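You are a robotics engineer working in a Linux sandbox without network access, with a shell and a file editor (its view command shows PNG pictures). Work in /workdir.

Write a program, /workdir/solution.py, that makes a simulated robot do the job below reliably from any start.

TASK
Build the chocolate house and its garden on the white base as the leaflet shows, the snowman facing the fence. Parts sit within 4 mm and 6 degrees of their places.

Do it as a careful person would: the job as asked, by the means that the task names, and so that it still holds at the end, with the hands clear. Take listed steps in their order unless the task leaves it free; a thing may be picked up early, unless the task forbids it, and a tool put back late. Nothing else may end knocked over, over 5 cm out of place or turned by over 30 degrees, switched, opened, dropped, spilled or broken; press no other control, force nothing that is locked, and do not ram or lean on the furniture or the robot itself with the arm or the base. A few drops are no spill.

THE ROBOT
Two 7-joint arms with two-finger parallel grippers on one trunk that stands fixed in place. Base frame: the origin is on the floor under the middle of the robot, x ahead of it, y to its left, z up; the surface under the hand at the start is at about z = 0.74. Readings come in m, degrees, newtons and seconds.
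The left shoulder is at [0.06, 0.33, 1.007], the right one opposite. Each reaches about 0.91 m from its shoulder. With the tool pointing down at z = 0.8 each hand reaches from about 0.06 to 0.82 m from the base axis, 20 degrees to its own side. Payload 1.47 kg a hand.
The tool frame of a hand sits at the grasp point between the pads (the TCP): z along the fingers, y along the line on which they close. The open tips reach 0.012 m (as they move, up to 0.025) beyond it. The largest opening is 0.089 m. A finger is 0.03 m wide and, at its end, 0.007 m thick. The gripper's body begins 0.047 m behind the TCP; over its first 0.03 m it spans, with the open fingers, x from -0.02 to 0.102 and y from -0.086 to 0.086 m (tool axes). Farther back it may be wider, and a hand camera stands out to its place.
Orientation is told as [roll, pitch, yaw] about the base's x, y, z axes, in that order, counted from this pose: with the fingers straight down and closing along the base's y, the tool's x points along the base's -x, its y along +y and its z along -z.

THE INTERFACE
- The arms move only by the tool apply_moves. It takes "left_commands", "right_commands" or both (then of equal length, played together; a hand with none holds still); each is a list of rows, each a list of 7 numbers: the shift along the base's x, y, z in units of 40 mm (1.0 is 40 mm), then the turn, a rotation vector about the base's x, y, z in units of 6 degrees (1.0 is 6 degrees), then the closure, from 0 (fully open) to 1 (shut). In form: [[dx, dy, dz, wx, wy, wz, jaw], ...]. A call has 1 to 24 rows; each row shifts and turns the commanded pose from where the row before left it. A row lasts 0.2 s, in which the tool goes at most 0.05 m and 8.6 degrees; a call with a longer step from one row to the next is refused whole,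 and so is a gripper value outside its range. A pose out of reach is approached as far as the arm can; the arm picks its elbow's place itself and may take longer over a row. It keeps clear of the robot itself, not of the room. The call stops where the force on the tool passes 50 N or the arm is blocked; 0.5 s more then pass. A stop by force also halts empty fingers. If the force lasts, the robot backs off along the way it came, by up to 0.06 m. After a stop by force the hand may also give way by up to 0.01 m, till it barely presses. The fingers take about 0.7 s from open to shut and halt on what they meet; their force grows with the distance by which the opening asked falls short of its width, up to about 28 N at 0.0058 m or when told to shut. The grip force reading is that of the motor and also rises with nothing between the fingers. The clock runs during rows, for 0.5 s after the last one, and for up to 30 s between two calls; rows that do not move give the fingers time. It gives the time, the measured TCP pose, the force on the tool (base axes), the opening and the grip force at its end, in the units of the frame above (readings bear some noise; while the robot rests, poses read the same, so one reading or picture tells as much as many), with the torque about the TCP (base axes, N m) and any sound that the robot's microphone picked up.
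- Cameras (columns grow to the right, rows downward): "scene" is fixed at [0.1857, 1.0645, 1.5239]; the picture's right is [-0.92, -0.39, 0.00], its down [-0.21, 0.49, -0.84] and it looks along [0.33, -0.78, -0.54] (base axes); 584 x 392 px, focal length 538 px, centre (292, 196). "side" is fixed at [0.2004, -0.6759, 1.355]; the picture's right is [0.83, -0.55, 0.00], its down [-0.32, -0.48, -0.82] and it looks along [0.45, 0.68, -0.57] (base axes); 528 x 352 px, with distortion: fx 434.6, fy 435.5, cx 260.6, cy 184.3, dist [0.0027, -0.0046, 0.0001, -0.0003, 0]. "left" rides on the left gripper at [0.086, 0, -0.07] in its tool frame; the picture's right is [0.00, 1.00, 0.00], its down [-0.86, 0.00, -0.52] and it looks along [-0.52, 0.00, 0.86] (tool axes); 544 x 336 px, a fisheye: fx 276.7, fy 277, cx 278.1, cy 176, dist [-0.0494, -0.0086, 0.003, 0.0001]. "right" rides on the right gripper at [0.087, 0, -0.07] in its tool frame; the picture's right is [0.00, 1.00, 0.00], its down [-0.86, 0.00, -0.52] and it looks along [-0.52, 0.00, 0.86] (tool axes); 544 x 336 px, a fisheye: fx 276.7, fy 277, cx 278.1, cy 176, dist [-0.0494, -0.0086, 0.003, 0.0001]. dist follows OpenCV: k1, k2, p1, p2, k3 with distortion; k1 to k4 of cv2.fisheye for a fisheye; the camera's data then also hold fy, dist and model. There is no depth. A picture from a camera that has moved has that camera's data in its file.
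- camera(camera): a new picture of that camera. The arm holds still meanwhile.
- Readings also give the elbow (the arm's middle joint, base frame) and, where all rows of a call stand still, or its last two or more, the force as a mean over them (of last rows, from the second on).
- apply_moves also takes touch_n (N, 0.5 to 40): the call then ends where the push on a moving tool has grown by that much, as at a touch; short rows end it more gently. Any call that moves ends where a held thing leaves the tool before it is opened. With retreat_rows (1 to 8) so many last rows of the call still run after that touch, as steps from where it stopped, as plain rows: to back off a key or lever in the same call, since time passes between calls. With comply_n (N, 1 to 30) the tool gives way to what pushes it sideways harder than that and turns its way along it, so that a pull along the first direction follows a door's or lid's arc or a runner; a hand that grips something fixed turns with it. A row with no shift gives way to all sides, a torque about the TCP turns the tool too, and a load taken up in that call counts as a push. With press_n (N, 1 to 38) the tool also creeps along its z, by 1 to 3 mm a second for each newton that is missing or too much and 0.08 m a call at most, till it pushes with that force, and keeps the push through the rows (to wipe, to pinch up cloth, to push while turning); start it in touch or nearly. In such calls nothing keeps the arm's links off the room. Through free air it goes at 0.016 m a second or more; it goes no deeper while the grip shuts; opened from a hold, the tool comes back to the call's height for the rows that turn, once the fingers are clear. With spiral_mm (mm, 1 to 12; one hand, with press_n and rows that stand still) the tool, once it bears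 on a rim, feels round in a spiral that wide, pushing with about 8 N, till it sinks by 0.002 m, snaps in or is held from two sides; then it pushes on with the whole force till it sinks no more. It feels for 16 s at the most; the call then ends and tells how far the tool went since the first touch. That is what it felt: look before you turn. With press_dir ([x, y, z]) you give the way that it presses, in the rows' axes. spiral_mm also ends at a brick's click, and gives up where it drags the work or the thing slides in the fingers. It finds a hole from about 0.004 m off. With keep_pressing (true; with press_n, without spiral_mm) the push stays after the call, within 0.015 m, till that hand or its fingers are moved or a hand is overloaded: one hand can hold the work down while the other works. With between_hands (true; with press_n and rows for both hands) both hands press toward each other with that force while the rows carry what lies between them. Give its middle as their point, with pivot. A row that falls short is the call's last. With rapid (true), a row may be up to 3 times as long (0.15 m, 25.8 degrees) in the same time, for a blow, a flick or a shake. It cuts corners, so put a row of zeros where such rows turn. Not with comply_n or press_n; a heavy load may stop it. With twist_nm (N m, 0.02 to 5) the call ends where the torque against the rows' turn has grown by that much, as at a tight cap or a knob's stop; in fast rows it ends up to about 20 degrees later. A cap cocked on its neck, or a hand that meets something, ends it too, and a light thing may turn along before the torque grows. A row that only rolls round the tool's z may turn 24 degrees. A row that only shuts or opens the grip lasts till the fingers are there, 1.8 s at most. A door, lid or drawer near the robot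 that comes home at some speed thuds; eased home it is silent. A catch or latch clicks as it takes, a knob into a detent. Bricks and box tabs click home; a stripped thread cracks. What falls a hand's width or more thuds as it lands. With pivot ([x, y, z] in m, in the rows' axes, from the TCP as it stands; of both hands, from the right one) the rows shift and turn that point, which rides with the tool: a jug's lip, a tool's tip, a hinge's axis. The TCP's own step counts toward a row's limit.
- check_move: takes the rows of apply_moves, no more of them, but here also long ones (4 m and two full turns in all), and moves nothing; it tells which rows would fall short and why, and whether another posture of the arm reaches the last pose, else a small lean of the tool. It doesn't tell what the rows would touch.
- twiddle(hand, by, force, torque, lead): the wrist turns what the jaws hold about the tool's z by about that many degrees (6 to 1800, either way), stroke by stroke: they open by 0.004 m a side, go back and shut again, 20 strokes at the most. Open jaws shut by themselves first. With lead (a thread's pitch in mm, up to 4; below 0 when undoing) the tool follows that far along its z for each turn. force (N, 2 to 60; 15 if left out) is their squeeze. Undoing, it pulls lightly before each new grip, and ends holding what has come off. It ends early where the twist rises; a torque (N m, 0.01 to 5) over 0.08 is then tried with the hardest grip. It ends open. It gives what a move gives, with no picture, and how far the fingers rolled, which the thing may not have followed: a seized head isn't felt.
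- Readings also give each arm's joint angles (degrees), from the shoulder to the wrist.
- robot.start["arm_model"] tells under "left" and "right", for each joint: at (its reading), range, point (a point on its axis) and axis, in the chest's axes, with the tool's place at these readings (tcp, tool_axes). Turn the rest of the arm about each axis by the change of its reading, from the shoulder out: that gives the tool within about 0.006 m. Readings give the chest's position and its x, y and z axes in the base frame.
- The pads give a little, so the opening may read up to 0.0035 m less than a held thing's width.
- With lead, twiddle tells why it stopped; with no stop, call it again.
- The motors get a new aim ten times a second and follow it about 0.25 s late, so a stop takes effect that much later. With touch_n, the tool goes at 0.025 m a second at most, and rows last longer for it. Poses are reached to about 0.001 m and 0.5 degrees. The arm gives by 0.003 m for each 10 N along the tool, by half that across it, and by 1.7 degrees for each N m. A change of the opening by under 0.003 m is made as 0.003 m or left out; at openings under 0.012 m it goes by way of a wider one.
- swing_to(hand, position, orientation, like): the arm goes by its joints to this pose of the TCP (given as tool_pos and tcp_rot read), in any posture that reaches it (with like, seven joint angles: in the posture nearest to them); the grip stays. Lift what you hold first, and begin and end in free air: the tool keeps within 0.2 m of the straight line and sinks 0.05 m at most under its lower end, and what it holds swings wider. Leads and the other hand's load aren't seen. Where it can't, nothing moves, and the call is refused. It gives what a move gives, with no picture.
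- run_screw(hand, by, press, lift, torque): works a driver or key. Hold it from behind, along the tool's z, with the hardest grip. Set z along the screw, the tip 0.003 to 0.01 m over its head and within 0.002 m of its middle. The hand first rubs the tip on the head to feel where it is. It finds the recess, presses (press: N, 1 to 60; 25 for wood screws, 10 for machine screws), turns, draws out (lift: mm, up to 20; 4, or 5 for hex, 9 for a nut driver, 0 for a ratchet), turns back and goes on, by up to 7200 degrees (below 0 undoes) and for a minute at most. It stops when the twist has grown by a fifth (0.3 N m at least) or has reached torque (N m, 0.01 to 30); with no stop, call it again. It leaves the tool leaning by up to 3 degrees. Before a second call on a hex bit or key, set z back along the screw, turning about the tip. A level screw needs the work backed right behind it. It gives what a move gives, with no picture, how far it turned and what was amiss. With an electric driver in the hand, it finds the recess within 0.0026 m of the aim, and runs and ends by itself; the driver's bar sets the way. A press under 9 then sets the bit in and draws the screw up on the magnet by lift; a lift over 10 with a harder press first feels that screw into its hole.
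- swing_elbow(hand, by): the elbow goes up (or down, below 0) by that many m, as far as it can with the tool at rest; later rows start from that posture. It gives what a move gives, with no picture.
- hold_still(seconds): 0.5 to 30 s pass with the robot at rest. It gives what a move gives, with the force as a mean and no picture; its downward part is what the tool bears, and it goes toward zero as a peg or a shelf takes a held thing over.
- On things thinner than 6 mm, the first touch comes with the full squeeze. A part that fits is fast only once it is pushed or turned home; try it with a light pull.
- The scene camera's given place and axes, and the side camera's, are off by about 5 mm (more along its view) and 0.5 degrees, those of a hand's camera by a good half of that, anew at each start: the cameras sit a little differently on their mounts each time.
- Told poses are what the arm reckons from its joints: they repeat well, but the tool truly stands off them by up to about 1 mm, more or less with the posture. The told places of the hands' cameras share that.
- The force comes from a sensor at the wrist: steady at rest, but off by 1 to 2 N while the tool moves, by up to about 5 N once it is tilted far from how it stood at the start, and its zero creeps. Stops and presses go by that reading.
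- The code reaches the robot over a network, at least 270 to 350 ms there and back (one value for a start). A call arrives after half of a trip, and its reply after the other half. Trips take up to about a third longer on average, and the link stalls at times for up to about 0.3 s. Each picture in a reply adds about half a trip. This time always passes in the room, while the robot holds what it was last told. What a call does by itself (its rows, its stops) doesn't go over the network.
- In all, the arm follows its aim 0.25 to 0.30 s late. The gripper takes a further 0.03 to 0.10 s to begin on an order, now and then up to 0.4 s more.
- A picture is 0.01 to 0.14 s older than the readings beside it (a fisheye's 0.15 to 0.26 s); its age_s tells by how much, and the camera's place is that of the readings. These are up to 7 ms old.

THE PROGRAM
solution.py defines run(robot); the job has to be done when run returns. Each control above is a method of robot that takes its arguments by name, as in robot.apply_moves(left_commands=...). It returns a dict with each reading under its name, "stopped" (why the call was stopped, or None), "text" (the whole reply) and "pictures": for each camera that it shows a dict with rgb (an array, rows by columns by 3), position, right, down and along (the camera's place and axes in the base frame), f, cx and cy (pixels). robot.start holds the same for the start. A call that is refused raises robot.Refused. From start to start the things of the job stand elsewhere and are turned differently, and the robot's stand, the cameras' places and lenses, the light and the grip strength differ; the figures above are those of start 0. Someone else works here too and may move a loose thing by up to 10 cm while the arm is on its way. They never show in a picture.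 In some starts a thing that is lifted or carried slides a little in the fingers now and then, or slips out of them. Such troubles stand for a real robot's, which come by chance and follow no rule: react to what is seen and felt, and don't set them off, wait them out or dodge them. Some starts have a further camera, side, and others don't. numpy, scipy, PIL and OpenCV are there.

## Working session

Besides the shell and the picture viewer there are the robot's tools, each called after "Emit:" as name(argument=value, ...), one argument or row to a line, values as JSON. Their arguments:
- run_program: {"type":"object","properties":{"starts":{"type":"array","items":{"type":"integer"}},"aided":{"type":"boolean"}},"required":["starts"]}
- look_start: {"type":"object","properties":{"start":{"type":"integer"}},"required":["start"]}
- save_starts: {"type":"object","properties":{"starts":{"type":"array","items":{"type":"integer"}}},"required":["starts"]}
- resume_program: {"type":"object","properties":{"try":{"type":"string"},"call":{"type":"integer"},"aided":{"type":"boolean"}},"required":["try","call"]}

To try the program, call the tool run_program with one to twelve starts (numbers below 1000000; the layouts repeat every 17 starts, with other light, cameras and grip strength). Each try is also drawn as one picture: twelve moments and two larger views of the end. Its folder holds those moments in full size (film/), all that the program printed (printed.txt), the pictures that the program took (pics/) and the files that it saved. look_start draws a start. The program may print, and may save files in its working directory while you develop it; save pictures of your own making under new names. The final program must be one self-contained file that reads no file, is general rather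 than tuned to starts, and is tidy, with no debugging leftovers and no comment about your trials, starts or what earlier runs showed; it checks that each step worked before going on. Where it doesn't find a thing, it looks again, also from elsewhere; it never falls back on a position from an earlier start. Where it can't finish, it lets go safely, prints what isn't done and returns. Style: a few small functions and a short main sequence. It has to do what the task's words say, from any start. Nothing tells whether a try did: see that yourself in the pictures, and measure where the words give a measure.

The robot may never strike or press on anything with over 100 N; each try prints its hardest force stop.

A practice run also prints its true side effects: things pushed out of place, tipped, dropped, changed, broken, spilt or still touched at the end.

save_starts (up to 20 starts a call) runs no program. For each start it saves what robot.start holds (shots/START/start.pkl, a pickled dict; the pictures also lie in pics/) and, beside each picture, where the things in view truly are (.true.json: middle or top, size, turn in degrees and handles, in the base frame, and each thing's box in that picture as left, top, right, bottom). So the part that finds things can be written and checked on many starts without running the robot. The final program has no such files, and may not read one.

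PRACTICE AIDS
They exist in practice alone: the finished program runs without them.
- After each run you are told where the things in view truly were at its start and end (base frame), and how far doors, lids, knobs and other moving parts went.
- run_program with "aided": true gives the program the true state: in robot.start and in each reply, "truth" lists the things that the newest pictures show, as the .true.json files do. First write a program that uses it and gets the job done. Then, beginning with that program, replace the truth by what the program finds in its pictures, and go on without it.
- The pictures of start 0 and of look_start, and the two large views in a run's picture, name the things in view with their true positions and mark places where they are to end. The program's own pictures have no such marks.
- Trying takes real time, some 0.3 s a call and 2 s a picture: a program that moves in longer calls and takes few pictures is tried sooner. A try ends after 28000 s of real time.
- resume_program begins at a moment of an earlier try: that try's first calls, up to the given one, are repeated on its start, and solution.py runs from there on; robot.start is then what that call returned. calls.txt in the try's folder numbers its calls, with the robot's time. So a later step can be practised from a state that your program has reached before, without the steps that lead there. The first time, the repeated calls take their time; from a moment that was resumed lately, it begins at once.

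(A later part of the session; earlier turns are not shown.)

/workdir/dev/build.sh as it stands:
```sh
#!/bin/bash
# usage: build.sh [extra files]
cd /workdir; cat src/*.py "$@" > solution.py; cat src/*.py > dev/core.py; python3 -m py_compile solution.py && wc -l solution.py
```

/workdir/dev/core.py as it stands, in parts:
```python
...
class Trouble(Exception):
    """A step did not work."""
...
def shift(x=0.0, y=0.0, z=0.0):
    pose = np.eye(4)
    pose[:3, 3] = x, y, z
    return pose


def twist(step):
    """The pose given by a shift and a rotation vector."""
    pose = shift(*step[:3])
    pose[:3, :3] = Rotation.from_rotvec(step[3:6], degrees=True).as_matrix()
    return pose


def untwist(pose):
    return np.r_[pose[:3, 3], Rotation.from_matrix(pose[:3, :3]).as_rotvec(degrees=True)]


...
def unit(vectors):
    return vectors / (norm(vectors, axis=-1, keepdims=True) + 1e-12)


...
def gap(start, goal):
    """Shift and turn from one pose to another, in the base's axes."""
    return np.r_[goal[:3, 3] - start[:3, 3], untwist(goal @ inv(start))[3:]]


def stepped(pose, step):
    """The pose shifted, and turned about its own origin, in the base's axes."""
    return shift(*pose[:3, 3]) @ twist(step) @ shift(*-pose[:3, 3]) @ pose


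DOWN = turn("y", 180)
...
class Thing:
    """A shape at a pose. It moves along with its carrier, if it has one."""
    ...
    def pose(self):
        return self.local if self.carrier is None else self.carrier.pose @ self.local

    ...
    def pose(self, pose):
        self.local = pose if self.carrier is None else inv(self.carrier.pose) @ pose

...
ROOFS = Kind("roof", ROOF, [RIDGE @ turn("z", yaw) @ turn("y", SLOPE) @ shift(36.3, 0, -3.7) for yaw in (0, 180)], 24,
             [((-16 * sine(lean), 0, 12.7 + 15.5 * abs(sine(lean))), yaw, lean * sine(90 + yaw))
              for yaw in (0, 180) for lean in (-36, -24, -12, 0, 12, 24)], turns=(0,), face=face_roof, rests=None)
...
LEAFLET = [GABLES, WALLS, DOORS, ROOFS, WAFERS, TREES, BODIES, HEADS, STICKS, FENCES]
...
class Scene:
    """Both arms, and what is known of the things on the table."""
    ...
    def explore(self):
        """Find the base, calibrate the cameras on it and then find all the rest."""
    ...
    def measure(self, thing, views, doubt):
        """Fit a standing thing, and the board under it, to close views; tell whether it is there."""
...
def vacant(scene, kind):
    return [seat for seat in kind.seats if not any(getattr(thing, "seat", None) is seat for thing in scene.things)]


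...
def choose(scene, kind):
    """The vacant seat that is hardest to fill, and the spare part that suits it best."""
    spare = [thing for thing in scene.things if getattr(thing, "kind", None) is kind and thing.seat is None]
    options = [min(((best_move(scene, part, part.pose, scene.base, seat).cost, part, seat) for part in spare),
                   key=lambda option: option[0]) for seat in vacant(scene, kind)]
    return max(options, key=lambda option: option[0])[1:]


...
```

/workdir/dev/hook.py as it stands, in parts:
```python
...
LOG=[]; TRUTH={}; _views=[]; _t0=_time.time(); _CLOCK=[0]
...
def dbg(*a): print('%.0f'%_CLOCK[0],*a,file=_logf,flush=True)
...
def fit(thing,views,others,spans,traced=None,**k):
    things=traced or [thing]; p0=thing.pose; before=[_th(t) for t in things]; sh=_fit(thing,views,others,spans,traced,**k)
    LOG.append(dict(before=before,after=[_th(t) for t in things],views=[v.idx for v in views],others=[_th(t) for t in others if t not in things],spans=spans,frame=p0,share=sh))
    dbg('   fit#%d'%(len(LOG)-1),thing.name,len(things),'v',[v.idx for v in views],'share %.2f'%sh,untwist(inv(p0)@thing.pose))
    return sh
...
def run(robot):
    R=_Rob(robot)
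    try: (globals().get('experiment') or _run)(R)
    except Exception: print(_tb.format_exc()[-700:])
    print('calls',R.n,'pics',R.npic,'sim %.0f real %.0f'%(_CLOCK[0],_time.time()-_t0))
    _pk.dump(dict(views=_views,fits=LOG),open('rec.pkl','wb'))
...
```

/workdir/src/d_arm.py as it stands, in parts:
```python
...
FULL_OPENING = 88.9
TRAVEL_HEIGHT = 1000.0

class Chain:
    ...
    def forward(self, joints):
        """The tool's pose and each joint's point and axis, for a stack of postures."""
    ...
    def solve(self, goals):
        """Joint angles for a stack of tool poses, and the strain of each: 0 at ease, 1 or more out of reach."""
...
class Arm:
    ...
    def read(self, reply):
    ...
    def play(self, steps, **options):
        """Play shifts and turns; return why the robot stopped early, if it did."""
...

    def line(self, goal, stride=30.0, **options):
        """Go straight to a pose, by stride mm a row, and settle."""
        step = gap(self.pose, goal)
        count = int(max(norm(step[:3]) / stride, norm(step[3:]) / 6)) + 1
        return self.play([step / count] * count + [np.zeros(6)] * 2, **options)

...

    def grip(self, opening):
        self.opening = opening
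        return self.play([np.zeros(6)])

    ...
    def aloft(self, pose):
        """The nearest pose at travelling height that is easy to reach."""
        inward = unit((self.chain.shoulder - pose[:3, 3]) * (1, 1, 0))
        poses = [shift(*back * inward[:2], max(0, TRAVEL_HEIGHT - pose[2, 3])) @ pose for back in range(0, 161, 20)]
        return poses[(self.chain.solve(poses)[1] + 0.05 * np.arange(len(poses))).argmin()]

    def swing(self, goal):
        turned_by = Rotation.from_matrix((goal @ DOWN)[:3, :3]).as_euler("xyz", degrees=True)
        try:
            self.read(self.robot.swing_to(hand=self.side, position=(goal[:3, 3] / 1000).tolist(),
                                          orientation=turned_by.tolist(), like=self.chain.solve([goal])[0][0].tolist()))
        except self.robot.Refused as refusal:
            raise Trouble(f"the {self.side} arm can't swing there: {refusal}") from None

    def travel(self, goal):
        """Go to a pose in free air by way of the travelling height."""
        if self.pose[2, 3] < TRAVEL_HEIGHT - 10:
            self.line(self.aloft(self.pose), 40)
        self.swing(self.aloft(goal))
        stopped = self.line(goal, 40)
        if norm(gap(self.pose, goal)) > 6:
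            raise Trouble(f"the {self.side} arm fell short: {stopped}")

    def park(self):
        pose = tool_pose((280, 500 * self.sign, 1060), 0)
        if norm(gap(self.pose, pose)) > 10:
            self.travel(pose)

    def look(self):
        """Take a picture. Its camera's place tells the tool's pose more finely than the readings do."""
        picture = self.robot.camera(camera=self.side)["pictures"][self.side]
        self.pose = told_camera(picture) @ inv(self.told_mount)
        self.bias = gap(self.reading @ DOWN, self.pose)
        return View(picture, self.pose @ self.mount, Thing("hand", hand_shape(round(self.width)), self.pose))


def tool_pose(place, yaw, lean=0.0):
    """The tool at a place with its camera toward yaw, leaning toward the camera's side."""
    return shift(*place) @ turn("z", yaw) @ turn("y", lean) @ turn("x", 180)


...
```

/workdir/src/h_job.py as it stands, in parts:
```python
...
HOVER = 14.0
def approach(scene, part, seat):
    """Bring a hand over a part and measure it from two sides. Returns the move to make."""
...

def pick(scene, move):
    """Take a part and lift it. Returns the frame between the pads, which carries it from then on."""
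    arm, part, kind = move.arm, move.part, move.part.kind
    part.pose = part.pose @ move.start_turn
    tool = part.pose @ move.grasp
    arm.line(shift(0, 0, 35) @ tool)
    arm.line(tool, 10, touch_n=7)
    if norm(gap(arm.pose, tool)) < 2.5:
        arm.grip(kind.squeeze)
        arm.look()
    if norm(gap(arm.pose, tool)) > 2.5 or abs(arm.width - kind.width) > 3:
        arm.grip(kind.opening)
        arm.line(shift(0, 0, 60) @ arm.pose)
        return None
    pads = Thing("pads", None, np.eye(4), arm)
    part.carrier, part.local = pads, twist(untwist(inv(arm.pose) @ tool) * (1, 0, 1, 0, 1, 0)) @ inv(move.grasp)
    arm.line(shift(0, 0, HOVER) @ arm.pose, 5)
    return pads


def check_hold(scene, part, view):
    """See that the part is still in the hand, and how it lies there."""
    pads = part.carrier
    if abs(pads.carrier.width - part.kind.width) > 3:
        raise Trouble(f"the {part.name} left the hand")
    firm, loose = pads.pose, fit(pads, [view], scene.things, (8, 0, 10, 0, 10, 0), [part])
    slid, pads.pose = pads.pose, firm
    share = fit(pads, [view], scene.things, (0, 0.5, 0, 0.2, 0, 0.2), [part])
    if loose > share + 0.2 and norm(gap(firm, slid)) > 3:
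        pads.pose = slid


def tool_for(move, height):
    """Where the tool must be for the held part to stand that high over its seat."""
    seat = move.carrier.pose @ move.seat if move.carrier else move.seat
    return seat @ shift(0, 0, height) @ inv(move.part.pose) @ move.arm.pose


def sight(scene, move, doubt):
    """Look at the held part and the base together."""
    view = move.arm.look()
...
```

View /workdir/v/m1.png

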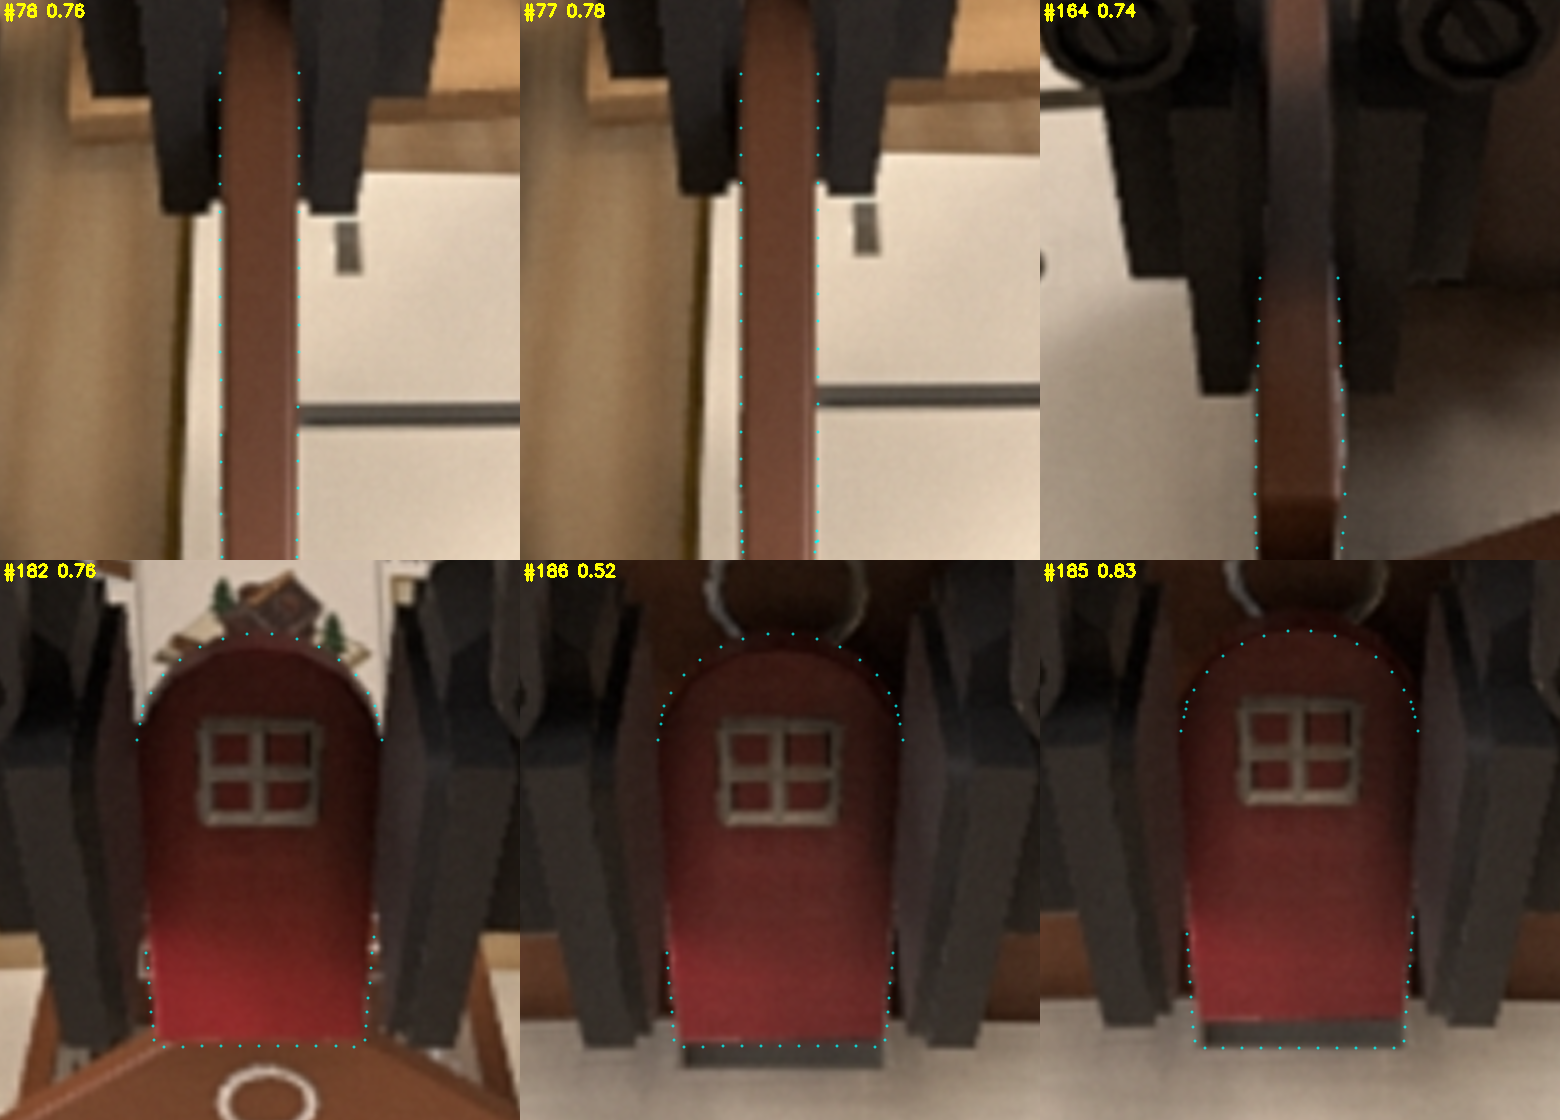

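```bash
cd /workdir; python3 - <<'E'
p='/workdir/src/d_arm.py'; s=open(p).read()
i=s.index('    def line(self'); j=s.index('    def grip(self')
s=s[:i]+'''    def line(self, *goals, stride=40.0, **options):
        """Go straight from pose to pose, by stride mm a row at most, and settle."""
        steps = []
        for start, goal in zip((self.pose, *goals), goals):
            step = gap(start, goal)
            count = int(max(norm(step[:3]) / stride, norm(step[3:]) / 7)) + 1
            steps += [step / count] * count + [np.zeros(6)]
        return self.play(steps + [np.zeros(6)], **options)

    def nudge(self, goal):
        """Make a small correction as part of a larger move, since the arm ignores steps that are too fine."""
        askew = norm(gap(self.pose, goal)[5]) > 0.18 or norm(gap(self.pose, goal)[3:]) > 0.7
        self.line(stepped(goal, [0, 0, 4, 0, 0, 1.5 * askew]), goal)

'''+s[j:]
i=s.index('    def swing(self'); j=s.index('    def park(self')
s=s[:i]+'''    def swing(self, goal):
        """Go by the joints, with the elbow up; False if the robot finds no way."""
        turned_by = Rotation.from_matrix((goal @ DOWN)[:3, :3]).as_euler("xyz", degrees=True)
        try:
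            self.read(self.robot.swing_to(hand=self.side, position=(goal[:3, 3] / 1000).tolist(),
                                          orientation=turned_by.tolist(), like=self.chain.solve([goal])[0][0].tolist()))
        except self.robot.Refused:
            return False
        return True

    def cross(self, goal, splits=3):
        """Swing to a pose at travelling height, in shorter legs where one would dip or is refused."""
        way = self.chain.forward(np.linspace(*self.chain.solve([self.pose, goal])[0], 9))[0]
        if (way[:, 2, 3].min() > TRAVEL_HEIGHT - 35 or not splits) and self.swing(goal):
            return
        if not splits:
            raise Trouble(f"the {self.side} arm finds no way")
        self.cross(self.aloft(way[4]), splits - 1)
        self.cross(goal, splits - 1)

    def travel(self, goal):
        """Go straight up, across at travelling height and straight down to a pose in free air."""
        if self.pose[2, 3] < TRAVEL_HEIGHT - 10:
            self.line(raised(self.pose, CLEAR_HEIGHT), self.aloft(self.pose))
        self.cross(self.aloft(goal))
        stopped = self.line(raised(goal, CLEAR_HEIGHT), goal) if norm(gap(self.pose, goal)) > 3 else None
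        if norm(gap(self.pose, goal)) > 6:
            raise Trouble(f"the {self.side} arm fell short: {stopped}")

'''+s[j:]
s=s.replace('''def tool_pose(''','''def raised(pose, height):
    return shift(0, 0, max(0, height - pose[2, 3])) @ pose


def tool_pose(''').replace("TRAVEL_HEIGHT = 1000.0","CLEAR_HEIGHT, TRAVEL_HEIGHT = 900.0, 1000.0")
s=s.replace("poses = [shift(*back * inward[:2], max(0, TRAVEL_HEIGHT - pose[2, 3])) @ pose for back in range(0, 161, 20)]","poses = [shift(*back * inward) @ raised(pose, TRAVEL_HEIGHT) for back in range(0, 161, 20)]")
open(p,'w').write(s)

p='/workdir/src/h_job.py'; s=open(p).read()
i=s.index('def pick(')
s=s[:i]+'''def pick(scene, move):
    """Take a part and lift it clear of its socket; False if it wasn't caught."""
    arm, part, kind = move.arm, move.part, move.part.kind
    part.pose = part.pose @ move.start_turn
    tool = part.pose @ move.grasp
    arm.line(tool, stride=10, touch_n=7)
    if norm(gap(arm.pose, tool)) < 2.5:
        arm.grip(kind.squeeze)
        arm.look()
    dbg("picked", gap(arm.pose, tool), arm.width, arm.squeeze)
    if norm(gap(arm.pose, tool)) > 2.5 or abs(arm.width - kind.width) > 3:
        arm.grip(kind.opening)
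        arm.line(shift(0, 0, 60) @ arm.pose)
        return False
    part.carrier = Thing("pads", None, np.eye(4), arm)
    part.local = twist(untwist(inv(arm.pose) @ tool) * (1, 0, 1, 0, 1, 0)) @ inv(move.grasp)
    arm.line(shift(0, 0, HOVER) @ arm.pose, stride=5)
    arm.line(shift(0, 0, 100) @ arm.pose)
    check_hold(scene, part, arm.look())
    return True


def check_hold(scene, part, view):
    """See that the part is still in the hand, and how it lies there."""
    pads = part.carrier
    if abs(pads.carrier.width - part.kind.width) > 3:
        raise Trouble(f"the {part.name} left the hand")
    fit(pads, [view], scene.things, (0, 0.5, 0, 0.2, 0, 0.2), [part])


def seat_pose(move):
    return move.carrier.pose @ move.seat if move.carrier else move.seat


def tool_for(move, height):
    """Where the tool must be for the held part to stand that high over its seat."""
    return seat_pose(move) @ shift(0, 0, height) @ inv(move.part.pose) @ move.arm.pose


def offset(move):
    """Where the part is, seen from its seat."""
    return untwist(inv(seat_pose(move)) @ move.part.pose)


def sight(scene, move, doubt):
    """Look at the held part and the base together."""
    view = move.arm.look()
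    check_hold(scene, move.part, view)
    if move.carrier and not scene.measure(scene.base, [view], doubt):
        raise Trouble("the base is not where it was")


def aim(scene, move):
    """Bring the held part exactly over its seat."""
    for _ in range(3):
        sight(scene, move, 3)
        error = offset(move)
        dbg("aim", error)
        move.arm.nudge(tool_for(move, HOVER))
        if norm(error[:2]) < 1.5 and abs(error[5]) < 0.8:
            return


def place(scene, move):
    """Carry the held part to its seat, set it in and let go."""
    arm, part, kind = move.arm, move.part, move.part.kind
    rise = scene.base.pose[:3, :3] @ kind.slant * max(40, scene.table + 115 - seat_pose(move)[2, 3])
    arm.travel(shift(*rise) @ tool_for(move, HOVER))
    sight(scene, move, 10)
    arm.line(shift(*rise) @ tool_for(move, HOVER), tool_for(move, HOVER), stride=10, touch_n=7)
    for attempt in range(5):
        aim(scene, move)
        down = -seat_pose(move)[:3, 2]
        arm.line(shift(*down * (offset(move)[2] + 0.7)) @ arm.pose, stride=1.5, touch_n=4 if kind.squeeze else 8)
        dbg("down", offset(move), arm.force)
        if offset(move)[2] > 2.5 and attempt > 1 and not kind.squeeze and kind is not ROOFS:
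            arm.play([np.zeros(6)] * 2, press_n=12, spiral_mm=3, press_dir=down.tolist())
            dbg("spiral", offset(move), arm.force)
        if offset(move)[2] < 2.5 or attempt == 4:
            break
        arm.line(shift(*down * (offset(move)[2] - HOVER)) @ arm.pose, stride=5)
    NOTES.append("%s%s%d%s" % (part.name[-4:], arm.side[0].upper(), attempt, "" if offset(move)[2] < 2.5 else "!%.0f" % offset(move)[2]))
    arm.grip(kind.release)
    part.carrier, part.local = move.carrier, move.seat
    arm.line(shift(*45 * unit(rise)) @ arm.pose, stride=10)
    return fit(part, [arm.look()], scene.things, (3, 3, 0, 0, 0, 3 * (len(kind.turns) < 3)))


def build(scene, kind):
    """Fill one vacant seat with a part of this kind."""
    part, seat = choose(scene, kind)
    try:
      for _ in range(6):
        move = approach(scene, part, seat)
        dbg("move", part.name, move.arm.side, "cost %.2f" % move.cost, untwist(move.grasp), move.final)
        if pick(scene, move):
            place(scene, move)
            if move.final:
                part.seat = seat
                return
      raise Trouble(f"the {part.name} would not go into its place")
    except Trouble as trouble:
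        NOTES.append("<%d %s>" % (_CLOCK[0], trouble)); dbg("TROUBLE", trouble)
        for arm in scene.arms:
            if arm.pose[2, 3] < 1050: arm.look(); arm.grip(40)
        part.carrier, part.local, part.seat = scene.base, seat, seat


def run(robot):
    scene = Scene(robot)
    scene.explore()
    dbg("found", *[(t.name, untwist(t.pose)[[0, 1, 2, 5]].round()) for t in scene.things if not t.carrier])
    for kind in LEAFLET:
        while vacant(scene, kind):
            build(scene, kind)
    for arm in scene.arms:
        arm.park()
'''
open(p,'w').write(s)
p='/workdir/dev/hook.py'; s=open(p).read()
s=s.replace("LOG=[];","NOTES=[]; LOG=[];").replace("    print('calls'","    print(' '.join(NOTES)); print('calls'").replace("[-700:]","[-400:]")
open(p,'w').write(s)
E
dev/build.sh dev/hook.py
```

```text
1175 solution.py
```

Emit:
run_program(
  starts=[0,1,3,4,9,13],
  aided=true,
)

```text
start 0: the program ran to its end; ended at 1571 s after 653 calls; force stops 0; side effects: house base broken; picture: runs/013_start0/film.png
truly, at the start (base frame, m): snow base middle [0.586, 0.114, 0.748], turned -95.0 degrees; gable wall middle [0.588, 0.344, 0.796], turned -91.0 degrees; gable wall middle [0.546, 0.345, 0.796], turned -91.0 degrees; side wall middle [0.504, 0.345, 0.776], turned -91.0 degrees; side wall middle [0.462, 0.346, 0.776], turned -91.0 degrees; door slab middle [0.42, 0.346, 0.774], turned -91.0 degrees; fir tree middle [0.686, -0.099, 0.79], turned -90.0 degrees; fir tree middle [0.687, -0.193, 0.79], turned -90.0 degrees; fence panel middle [0.642, -0.1, 0.766], turned -90.0 degrees; fence panel middle [0.643, -0.194, 0.766], turned -90.0 degrees; roof slab middle [0.767, -0.052, 0.755], turned 180.0 degrees; candy stick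 middle [0.59, -0.075, 0.776], turned -90.0 degrees; roof slab middle [0.763, 0.105, 0.755], turned -161.0 degrees; candy stick middle [0.59, -0.121, 0.776], turned -90.0 degrees; wafer roll middle [0.532, -0.147, 0.762], turned 0.0 degrees; snowman body middle [0.758, -0.299, 0.759], turned 118.0 degrees
truly, at the end (base frame, m): snow base middle [0.587, 0.115, 0.746], turned -96.0 degrees; gable wall middle [0.656, 0.108, 0.795], turned 84.0 degrees; gable wall middle [0.563, 0.117, 0.795], turned 84.0 degrees; side wall middle [0.604, 0.067, 0.775], turned -6.0 degrees; side wall middle [0.613, 0.159, 0.775], turned -6.0 degrees; door slab middle [0.553, 0.118, 0.773], turned 85.0 degrees; fir tree middle [0.642, 0.212, 0.806], turned -97.0 degrees; fir tree middle [0.627, 0.007, 0.806], turned -95.0 degrees; fence panel middle [0.521, 0.201, 0.765], turned -96.0 degrees; fence panel middle [0.506, 0.042, 0.765], turned -95.0 degrees; roof slab middle [0.617, 0.205, 0.768], turned 83.0 degrees; candy stick middle [0.516, 0.148, 0.775], turned -21.0 degrees; roof slab middle [0.601, 0.017, 0.768], turned -96.0 degrees; candy stick middle [0.512, 0.096, 0.775], turned -21.0 degrees; wafer roll middle [0.613, 0.169, 0.813], turned -96.0 degrees; snowman body middle [0.552, 0.02, 0.782], turned 157.0 degrees
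ableL0 ableL0 wallL0 wallL0 doorL0 roofL4!5 roofR0 roofL4!6 aferL0 treeL4!14 treeR4!16 bodyR4!7 headR4!14 tickR2 tickR0 enceL0 <1560 the base is not where it was>
calls 653 pics 187 sim 1571 real 2821

start 1: the program ran to its end; ended at 1335 s after 600 calls; force stops 0; side effects: house ridge broken; picture: runs/013_start1/film.png
truly, at the start (base frame, m): snow base middle [0.431, 0.086, 0.748], turned -7.0 degrees; gable wall middle [0.632, 0.312, 0.796], turned -116.0 degrees; gable wall middle [0.594, 0.331, 0.796], turned -116.0 degrees; side wall middle [0.557, 0.349, 0.776], turned -116.0 degrees; side wall middle [0.519, 0.368, 0.776], turned -116.0 degrees; door slab middle [0.481, 0.386, 0.774], turned -116.0 degrees; fir tree middle [0.645, -0.156, 0.79], turned -91.0 degrees; fir tree middle [0.643, -0.25, 0.79], turned -91.0 degrees; fence panel middle [0.601, -0.155, 0.766], turned -91.0 degrees; fence panel middle [0.599, -0.249, 0.766], turned -91.0 degrees; roof slab middle [0.717, -0.01, 0.755], turned 179.0 degrees; candy stick middle [0.549, -0.13, 0.776], turned -91.0 degrees; roof slab middle [0.655, 0.135, 0.755], turned 165.0 degrees; candy stick middle [0.548, -0.176, 0.776], turned -91.0 degrees; wafer roll middle [0.49, -0.201, 0.762], turned -1.0 degrees; snowman body middle [0.401, -0.113, 0.759], turned 115.0 degrees
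truly, at the end (base frame, m): snow base middle [0.431, 0.087, 0.747], turned -7.0 degrees; gable wall middle [0.427, 0.057, 0.795], turned -7.0 degrees; gable wall middle [0.439, 0.154, 0.795], turned -7.0 degrees; side wall middle [0.387, 0.114, 0.776], turned 83.0 degrees; side wall middle [0.479, 0.103, 0.776], turned -97.0 degrees; door slab middle [0.427, 0.051, 0.773], turned 173.0 degrees; fir tree middle [0.503, 0.111, 0.767], turned -21.0 degrees; fir tree middle [0.336, 0.144, 0.789], turned 173.0 degrees; fence panel middle [0.501, 0.003, 0.765], turned -7.0 degrees; fence panel middle [0.342, 0.023, 0.765], turned 173.0 degrees; roof slab middle [0.539, 0.099, 0.77], turned -16.0 degrees; candy stick middle [0.395, 0.017, 0.775], turned 53.0 degrees; roof slab middle [0.274, 0.116, 0.764], turned 77.0 degrees; candy stick middle [0.447, 0.011, 0.775], turned 68.0 degrees; wafer roll middle [0.491, 0.118, 0.756], turned -6.0 degrees; snowman body middle [0.523, 0.05, 0.784], turned -133.0 degrees
ableL0 ableL0 wallL0 wallL0 doorL0 roofR4!6 roofL4!8 aferR0 treeR4!17 treeR3 bodyL4!12 headR4!14 tickR1 tickR0 <1272 the base is not where it was> enceR0
calls 600 pics 172 sim 1335 real 2468

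start 3: the program ran to its end; ended at 1225 s after 520 calls; force stops 0; side effects: house roof on the floor; house ridge broken; picture: runs/013_start3/film.png
truly, at the start (base frame, m): snow base middle [0.443, 0.152, 0.748], turned -7.0 degrees; gable wall middle [0.753, 0.353, 0.796], turned -90.0 degrees; gable wall middle [0.711, 0.353, 0.796], turned -90.0 degrees; side wall middle [0.669, 0.353, 0.776], turned -90.0 degrees; side wall middle [0.627, 0.353, 0.776], turned -90.0 degrees; door slab middle [0.585, 0.354, 0.774], turned -90.0 degrees; fir tree middle [0.645, -0.114, 0.79], turned -107.0 degrees; fir tree middle [0.617, -0.203, 0.79], turned -107.0 degrees; fence panel middle [0.603, -0.1, 0.766], turned -107.0 degrees; fence panel middle [0.575, -0.19, 0.766], turned -107.0 degrees; roof slab middle [0.744, 0.041, 0.755], turned 178.0 degrees; candy stick middle [0.561, -0.061, 0.776], turned -107.0 degrees; roof slab middle [0.71, 0.197, 0.755], turned -167.0 degrees; candy stick middle [0.547, -0.105, 0.776], turned -107.0 degrees; wafer roll middle [0.483, -0.112, 0.762], turned -17.0 degrees; snowman body middle [0.492, -0.29, 0.759], turned -4.0 degrees
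truly, at the end (base frame, m): snow base middle [0.443, 0.152, 0.748], turned -7.0 degrees; gable wall middle [0.44, 0.127, 0.796], turned -7.0 degrees; gable wall middle [0.452, 0.22, 0.796], turned -7.0 degrees; side wall middle [0.492, 0.167, 0.776], turned 83.0 degrees; side wall middle [0.4, 0.179, 0.776], turned 83.0 degrees; door slab middle [0.439, 0.117, 0.774], turned 172.0 degrees; fir tree middle [0.548, 0.184, 0.79], turned 173.0 degrees; fir tree middle [0.349, 0.209, 0.79], turned 173.0 degrees; fence panel middle [0.513, 0.068, 0.766], turned -7.0 degrees; fence panel middle [0.354, 0.088, 0.766], turned 173.0 degrees; roof slab middle [0.556, 0.397, 0.015], turned 143.0 degrees; candy stick middle [0.408, 0.081, 0.776], turned -68.0 degrees; roof slab middle [0.71, 0.197, 0.755], turned -167.0 degrees; candy stick middle [0.459, 0.075, 0.776], turned 67.0 degrees; wafer roll middle [0.482, -0.112, 0.762], turned -18.0 degrees; snowman body middle [0.536, 0.114, 0.766], turned -147.0 degrees
ableL0 ableL0 wallL0 wallL0 doorL0 <560 the roof can't be made out> <602 the right arm fell short: None> aferL0 treeR0 treeR0 bodyR0 headR0 tickL0 tickR0 enceR0 enceR0
calls 520 pics 150 sim 1225 real 1906

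start 4: the program ran to its end; ended at 1408 s after 584 calls; force stops 1, the hardest at 50 N; side effects: house base broken; picture: runs/013_start4/film.png
truly, at the start (base frame, m): snow base middle [0.541, 0.009, 0.748], turned 154.0 degrees; gable wall middle [0.763, 0.268, 0.796], turned -83.0 degrees; gable wall middle [0.721, 0.263, 0.796], turned -83.0 degrees; side wall middle [0.68, 0.258, 0.776], turned -83.0 degrees; side wall middle [0.638, 0.253, 0.776], turned -83.0 degrees; door slab middle [0.596, 0.249, 0.774], turned -83.0 degrees; fir tree middle [0.615, -0.211, 0.79], turned -89.0 degrees; fir tree middle [0.616, -0.305, 0.79], turned -89.0 degrees; fence panel middle [0.571, -0.212, 0.766], turned -89.0 degrees; fence panel middle [0.572, -0.306, 0.766], turned -89.0 degrees; roof slab middle [0.767, -0.054, 0.755], turned -174.0 degrees; candy stick middle [0.519, -0.188, 0.776], turned -89.0 degrees; roof slab middle [0.759, 0.094, 0.755], turned -176.0 degrees; candy stick middle [0.519, -0.234, 0.776], turned -89.0 degrees; wafer roll middle [0.461, -0.261, 0.762], turned 1.0 degrees; snowman body middle [0.662, -0.442, 0.759], turned 44.0 degrees
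truly, at the end (base frame, m): snow base middle [0.54, 0.01, 0.746], turned 153.0 degrees; gable wall middle [0.759, 0.268, 0.796], turned -84.0 degrees; gable wall middle [0.551, 0.032, 0.794], turned 153.0 degrees; side wall middle [0.492, 0.01, 0.775], turned -117.0 degrees; side wall middle [0.568, -0.029, 0.775], turned -117.0 degrees; door slab middle [0.556, 0.04, 0.772], turned -26.0 degrees; fir tree middle [0.61, -0.076, 0.788], turned -27.0 degrees; fir tree middle [0.479, 0.049, 0.755], turned 149.0 degrees; fence panel middle [0.645, 0.039, 0.764], turned -27.0 degrees; fence panel middle [0.503, 0.112, 0.764], turned -27.0 degrees; roof slab middle [0.559, -0.032, 0.828], turned -24.0 degrees; candy stick middle [0.598, 0.064, 0.774], turned 168.0 degrees; roof slab middle [0.403, 0.02, 0.767], turned 171.0 degrees; candy stick middle [0.551, 0.088, 0.774], turned -42.0 degrees; wafer roll middle [0.474, -0.263, 0.762], turned -178.0 degrees; snowman body middle [0.464, 0.08, 0.764], turned -27.0 degrees
ableL0 <211 no hand can bring the gable to its place> wallL0 wallL0 doorL2 roofR0 roofR0 roofL4!5 <634 the wafer left the hand> treeR1 treeR4!15 bodyR4!5 <1115 the snowman's head can't be made out> tickL1 tickR1 enceR0 enceR2
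calls 584 pics 167 sim 1408 real 2507

start 9: the program ran to its end; ended at 1313 s after 571 calls; force stops 0; side effects: house ridge broken; picture: runs/013_start9/film.png
truly, at the start (base frame, m): snow base middle [0.445, -0.016, 0.748], turned -161.0 degrees; gable wall middle [0.643, 0.276, 0.796], turned -88.0 degrees; gable wall middle [0.601, 0.275, 0.796], turned -88.0 degrees; side wall middle [0.559, 0.274, 0.776], turned -88.0 degrees; side wall middle [0.517, 0.272, 0.776], turned -88.0 degrees; door slab middle [0.475, 0.271, 0.774], turned -88.0 degrees; fir tree middle [0.649, -0.218, 0.79], turned -90.0 degrees; fir tree middle [0.649, -0.312, 0.79], turned -90.0 degrees; fence panel middle [0.605, -0.218, 0.766], turned -90.0 degrees; fence panel middle [0.605, -0.312, 0.766], turned -90.0 degrees; roof slab middle [0.683, -0.055, 0.755], turned -158.0 degrees; candy stick middle [0.553, -0.193, 0.776], turned -90.0 degrees; roof slab middle [0.694, 0.098, 0.755], turned 171.0 degrees; candy stick middle [0.553, -0.239, 0.776], turned -90.0 degrees; wafer roll middle [0.495, -0.265, 0.762], turned 0.0 degrees; snowman body middle [0.538, -0.439, 0.759], turned -147.0 degrees
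truly, at the end (base frame, m): snow base middle [0.443, -0.016, 0.748], turned -161.0 degrees; gable wall middle [0.466, -0.081, 0.796], turned -161.0 degrees; gable wall middle [0.434, 0.012, 0.796], turned 19.0 degrees; side wall middle [0.494, -0.022, 0.776], turned -71.0 degrees; side wall middle [0.407, -0.052, 0.776], turned -71.0 degrees; door slab middle [0.432, 0.018, 0.774], turned 19.0 degrees; fir tree middle [0.388, -0.107, 0.768], turned 1.0 degrees; fir tree middle [0.553, -0.027, 0.79], turned 19.0 degrees; fence panel middle [0.339, 0.027, 0.77], turned -161.0 degrees; fence panel middle [0.495, 0.08, 0.765], turned 19.0 degrees; roof slab middle [0.36, -0.07, 0.77], turned -156.0 degrees; candy stick middle [0.395, 0.046, 0.775], turned -86.0 degrees; roof slab middle [0.694, 0.098, 0.755], turned 171.0 degrees; candy stick middle [0.445, 0.063, 0.775], turned -116.0 degrees; wafer roll middle [0.406, -0.077, 0.767], turned 47.0 degrees; snowman body middle [0.343, -0.023, 0.784], turned 93.0 degrees
ableL0 ableL0 wallL0 wallL0 doorL0 <513 no hand can bring the roof to its place> roofL4!4 aferR0 treeR4!9 treeR2 bodyR1 headR4!10 tickR0 tickR0 <1217 the base is not where it was> enceR2
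calls 571 pics 164 sim 1313 real 2279

start 13: the program ran to its end; ended at 1403 s after 584 calls; force stops 0; side effects: none; picture: runs/013_start13/film.png
truly, at the start (base frame, m): snow base middle [0.592, 0.094, 0.748], turned -90.0 degrees; gable wall middle [0.634, 0.355, 0.796], turned -79.0 degrees; gable wall middle [0.592, 0.347, 0.796], turned -79.0 degrees; side wall middle [0.551, 0.339, 0.776], turned -79.0 degrees; side wall middle [0.51, 0.33, 0.776], turned -79.0 degrees; door slab middle [0.469, 0.322, 0.774], turned -79.0 degrees; fir tree middle [0.706, -0.126, 0.79], turned -88.0 degrees; fir tree middle [0.709, -0.22, 0.79], turned -88.0 degrees; fence panel middle [0.662, -0.127, 0.766], turned -88.0 degrees; fence panel middle [0.665, -0.221, 0.766], turned -88.0 degrees; roof slab middle [0.768, 0.013, 0.755], turned -174.0 degrees; candy stick middle [0.609, -0.103, 0.776], turned -88.0 degrees; roof slab middle [0.767, 0.27, 0.755], turned 169.0 degrees; candy stick middle [0.611, -0.149, 0.776], turned -88.0 degrees; wafer roll middle [0.553, -0.177, 0.762], turned 2.0 degrees; snowman body middle [0.432, -0.001, 0.759], turned 173.0 degrees
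truly, at the end (base frame, m): snow base middle [0.595, 0.096, 0.747], turned -87.0 degrees; gable wall middle [0.571, 0.094, 0.795], turned -87.0 degrees; gable wall middle [0.664, 0.1, 0.795], turned 93.0 degrees; side wall middle [0.615, 0.144, 0.775], turned -176.0 degrees; side wall middle [0.491, 0.326, 0.775], turned -78.0 degrees; door slab middle [0.465, 0.322, 0.776], turned -78.0 degrees; fir tree middle [0.527, 0.003, 0.789], turned -88.0 degrees; fir tree middle [0.627, -0.056, 0.752], turned 95.0 degrees; fence panel middle [0.665, -0.128, 0.759], turned -90.0 degrees; fence panel middle [0.519, 0.037, 0.788], turned -40.0 degrees; roof slab middle [0.625, 0.003, 0.769], turned -96.0 degrees; candy stick middle [0.522, 0.071, 0.775], turned -11.0 degrees; roof slab middle [0.616, 0.186, 0.771], turned 93.0 degrees; candy stick middle [0.52, 0.118, 0.775], turned -41.0 degrees; wafer roll middle [0.612, 0.153, 0.813], turned -87.0 degrees; snowman body middle [0.575, -0.002, 0.783], turned 33.0 degrees
ableL0 ableL0 wallL4!3 <424 the side wall left the hand> <589 the door can't be made out> roofR4!9 roofL4!6 aferL0 <885 the base is not where it was> treeR4!13 bodyL0 <1174 no hand can bring the snowman's head to its place> tickR0 tickR0 <1355 the fence left the hand> <1393 the base is not where it was>
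calls 584 pics 165 sim 1403 real 2397
```

```bash
cd /workdir; ls; ls src dev runs; wc -l src/*.py dev/*.py
```

```text
__pycache__
dev
pics
runs
shots
solution.py
src
start0
v
dev:
ba.py
ba2.py
build.sh
cam.py
core.py
e1.py
e2.py
e3.py
e4.py
e5.py
e6.py
e7.py
hook.py
kin.py
lay.py
lib0.py
show.py
t_col.py
t_dims.py
t_hand.py
t_plan.py
t_rack.py
t_search.py
t_tray.py
tools.py
x1.py
x2.py
x3.py

runs:
002_start0
003_start0
004_start0
005_start0
006_start0
007_start0
008_start0
009_start0
010_start0
011_start0
012_start0
012_start1
012_start2
013_start0
013_start1
013_start13
013_start3
013_start4
013_start9

src:
a_geometry.py
b_kit.py
c_vision.py
d_arm.py
e_parts.py
f_scene.py
g_plan.py
h_job.py
   194 src/a_geometry.py
    55 src/b_kit.py
   250 src/c_vision.py
   194 src/d_arm.py
    64 src/e_parts.py
   101 src/f_scene.py
   107 src/g_plan.py
   151 src/h_job.py
    80 dev/ba.py
    23 dev/ba2.py
    53 dev/cam.py
  1116 dev/core.py
     8 dev/e1.py
    61 dev/e2.py
    25 dev/e3.py
    18 dev/e4.py
    16 dev/e5.py
    16 dev/e6.py
    32 dev/e7.py
    59 dev/hook.py
    30 dev/kin.py
    12 dev/lay.py
    50 dev/lib0.py
    13 dev/show.py
    30 dev/t_col.py
    34 dev/t_dims.py
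     8 dev/t_hand.py
    29 dev/t_plan.py
    12 dev/t_rack.py
    14 dev/t_search.py
    24 dev/t_tray.py
    41 dev/tools.py
    49 dev/x1.py
    17 dev/x2.py
    17 dev/x3.py
  3003 total
```

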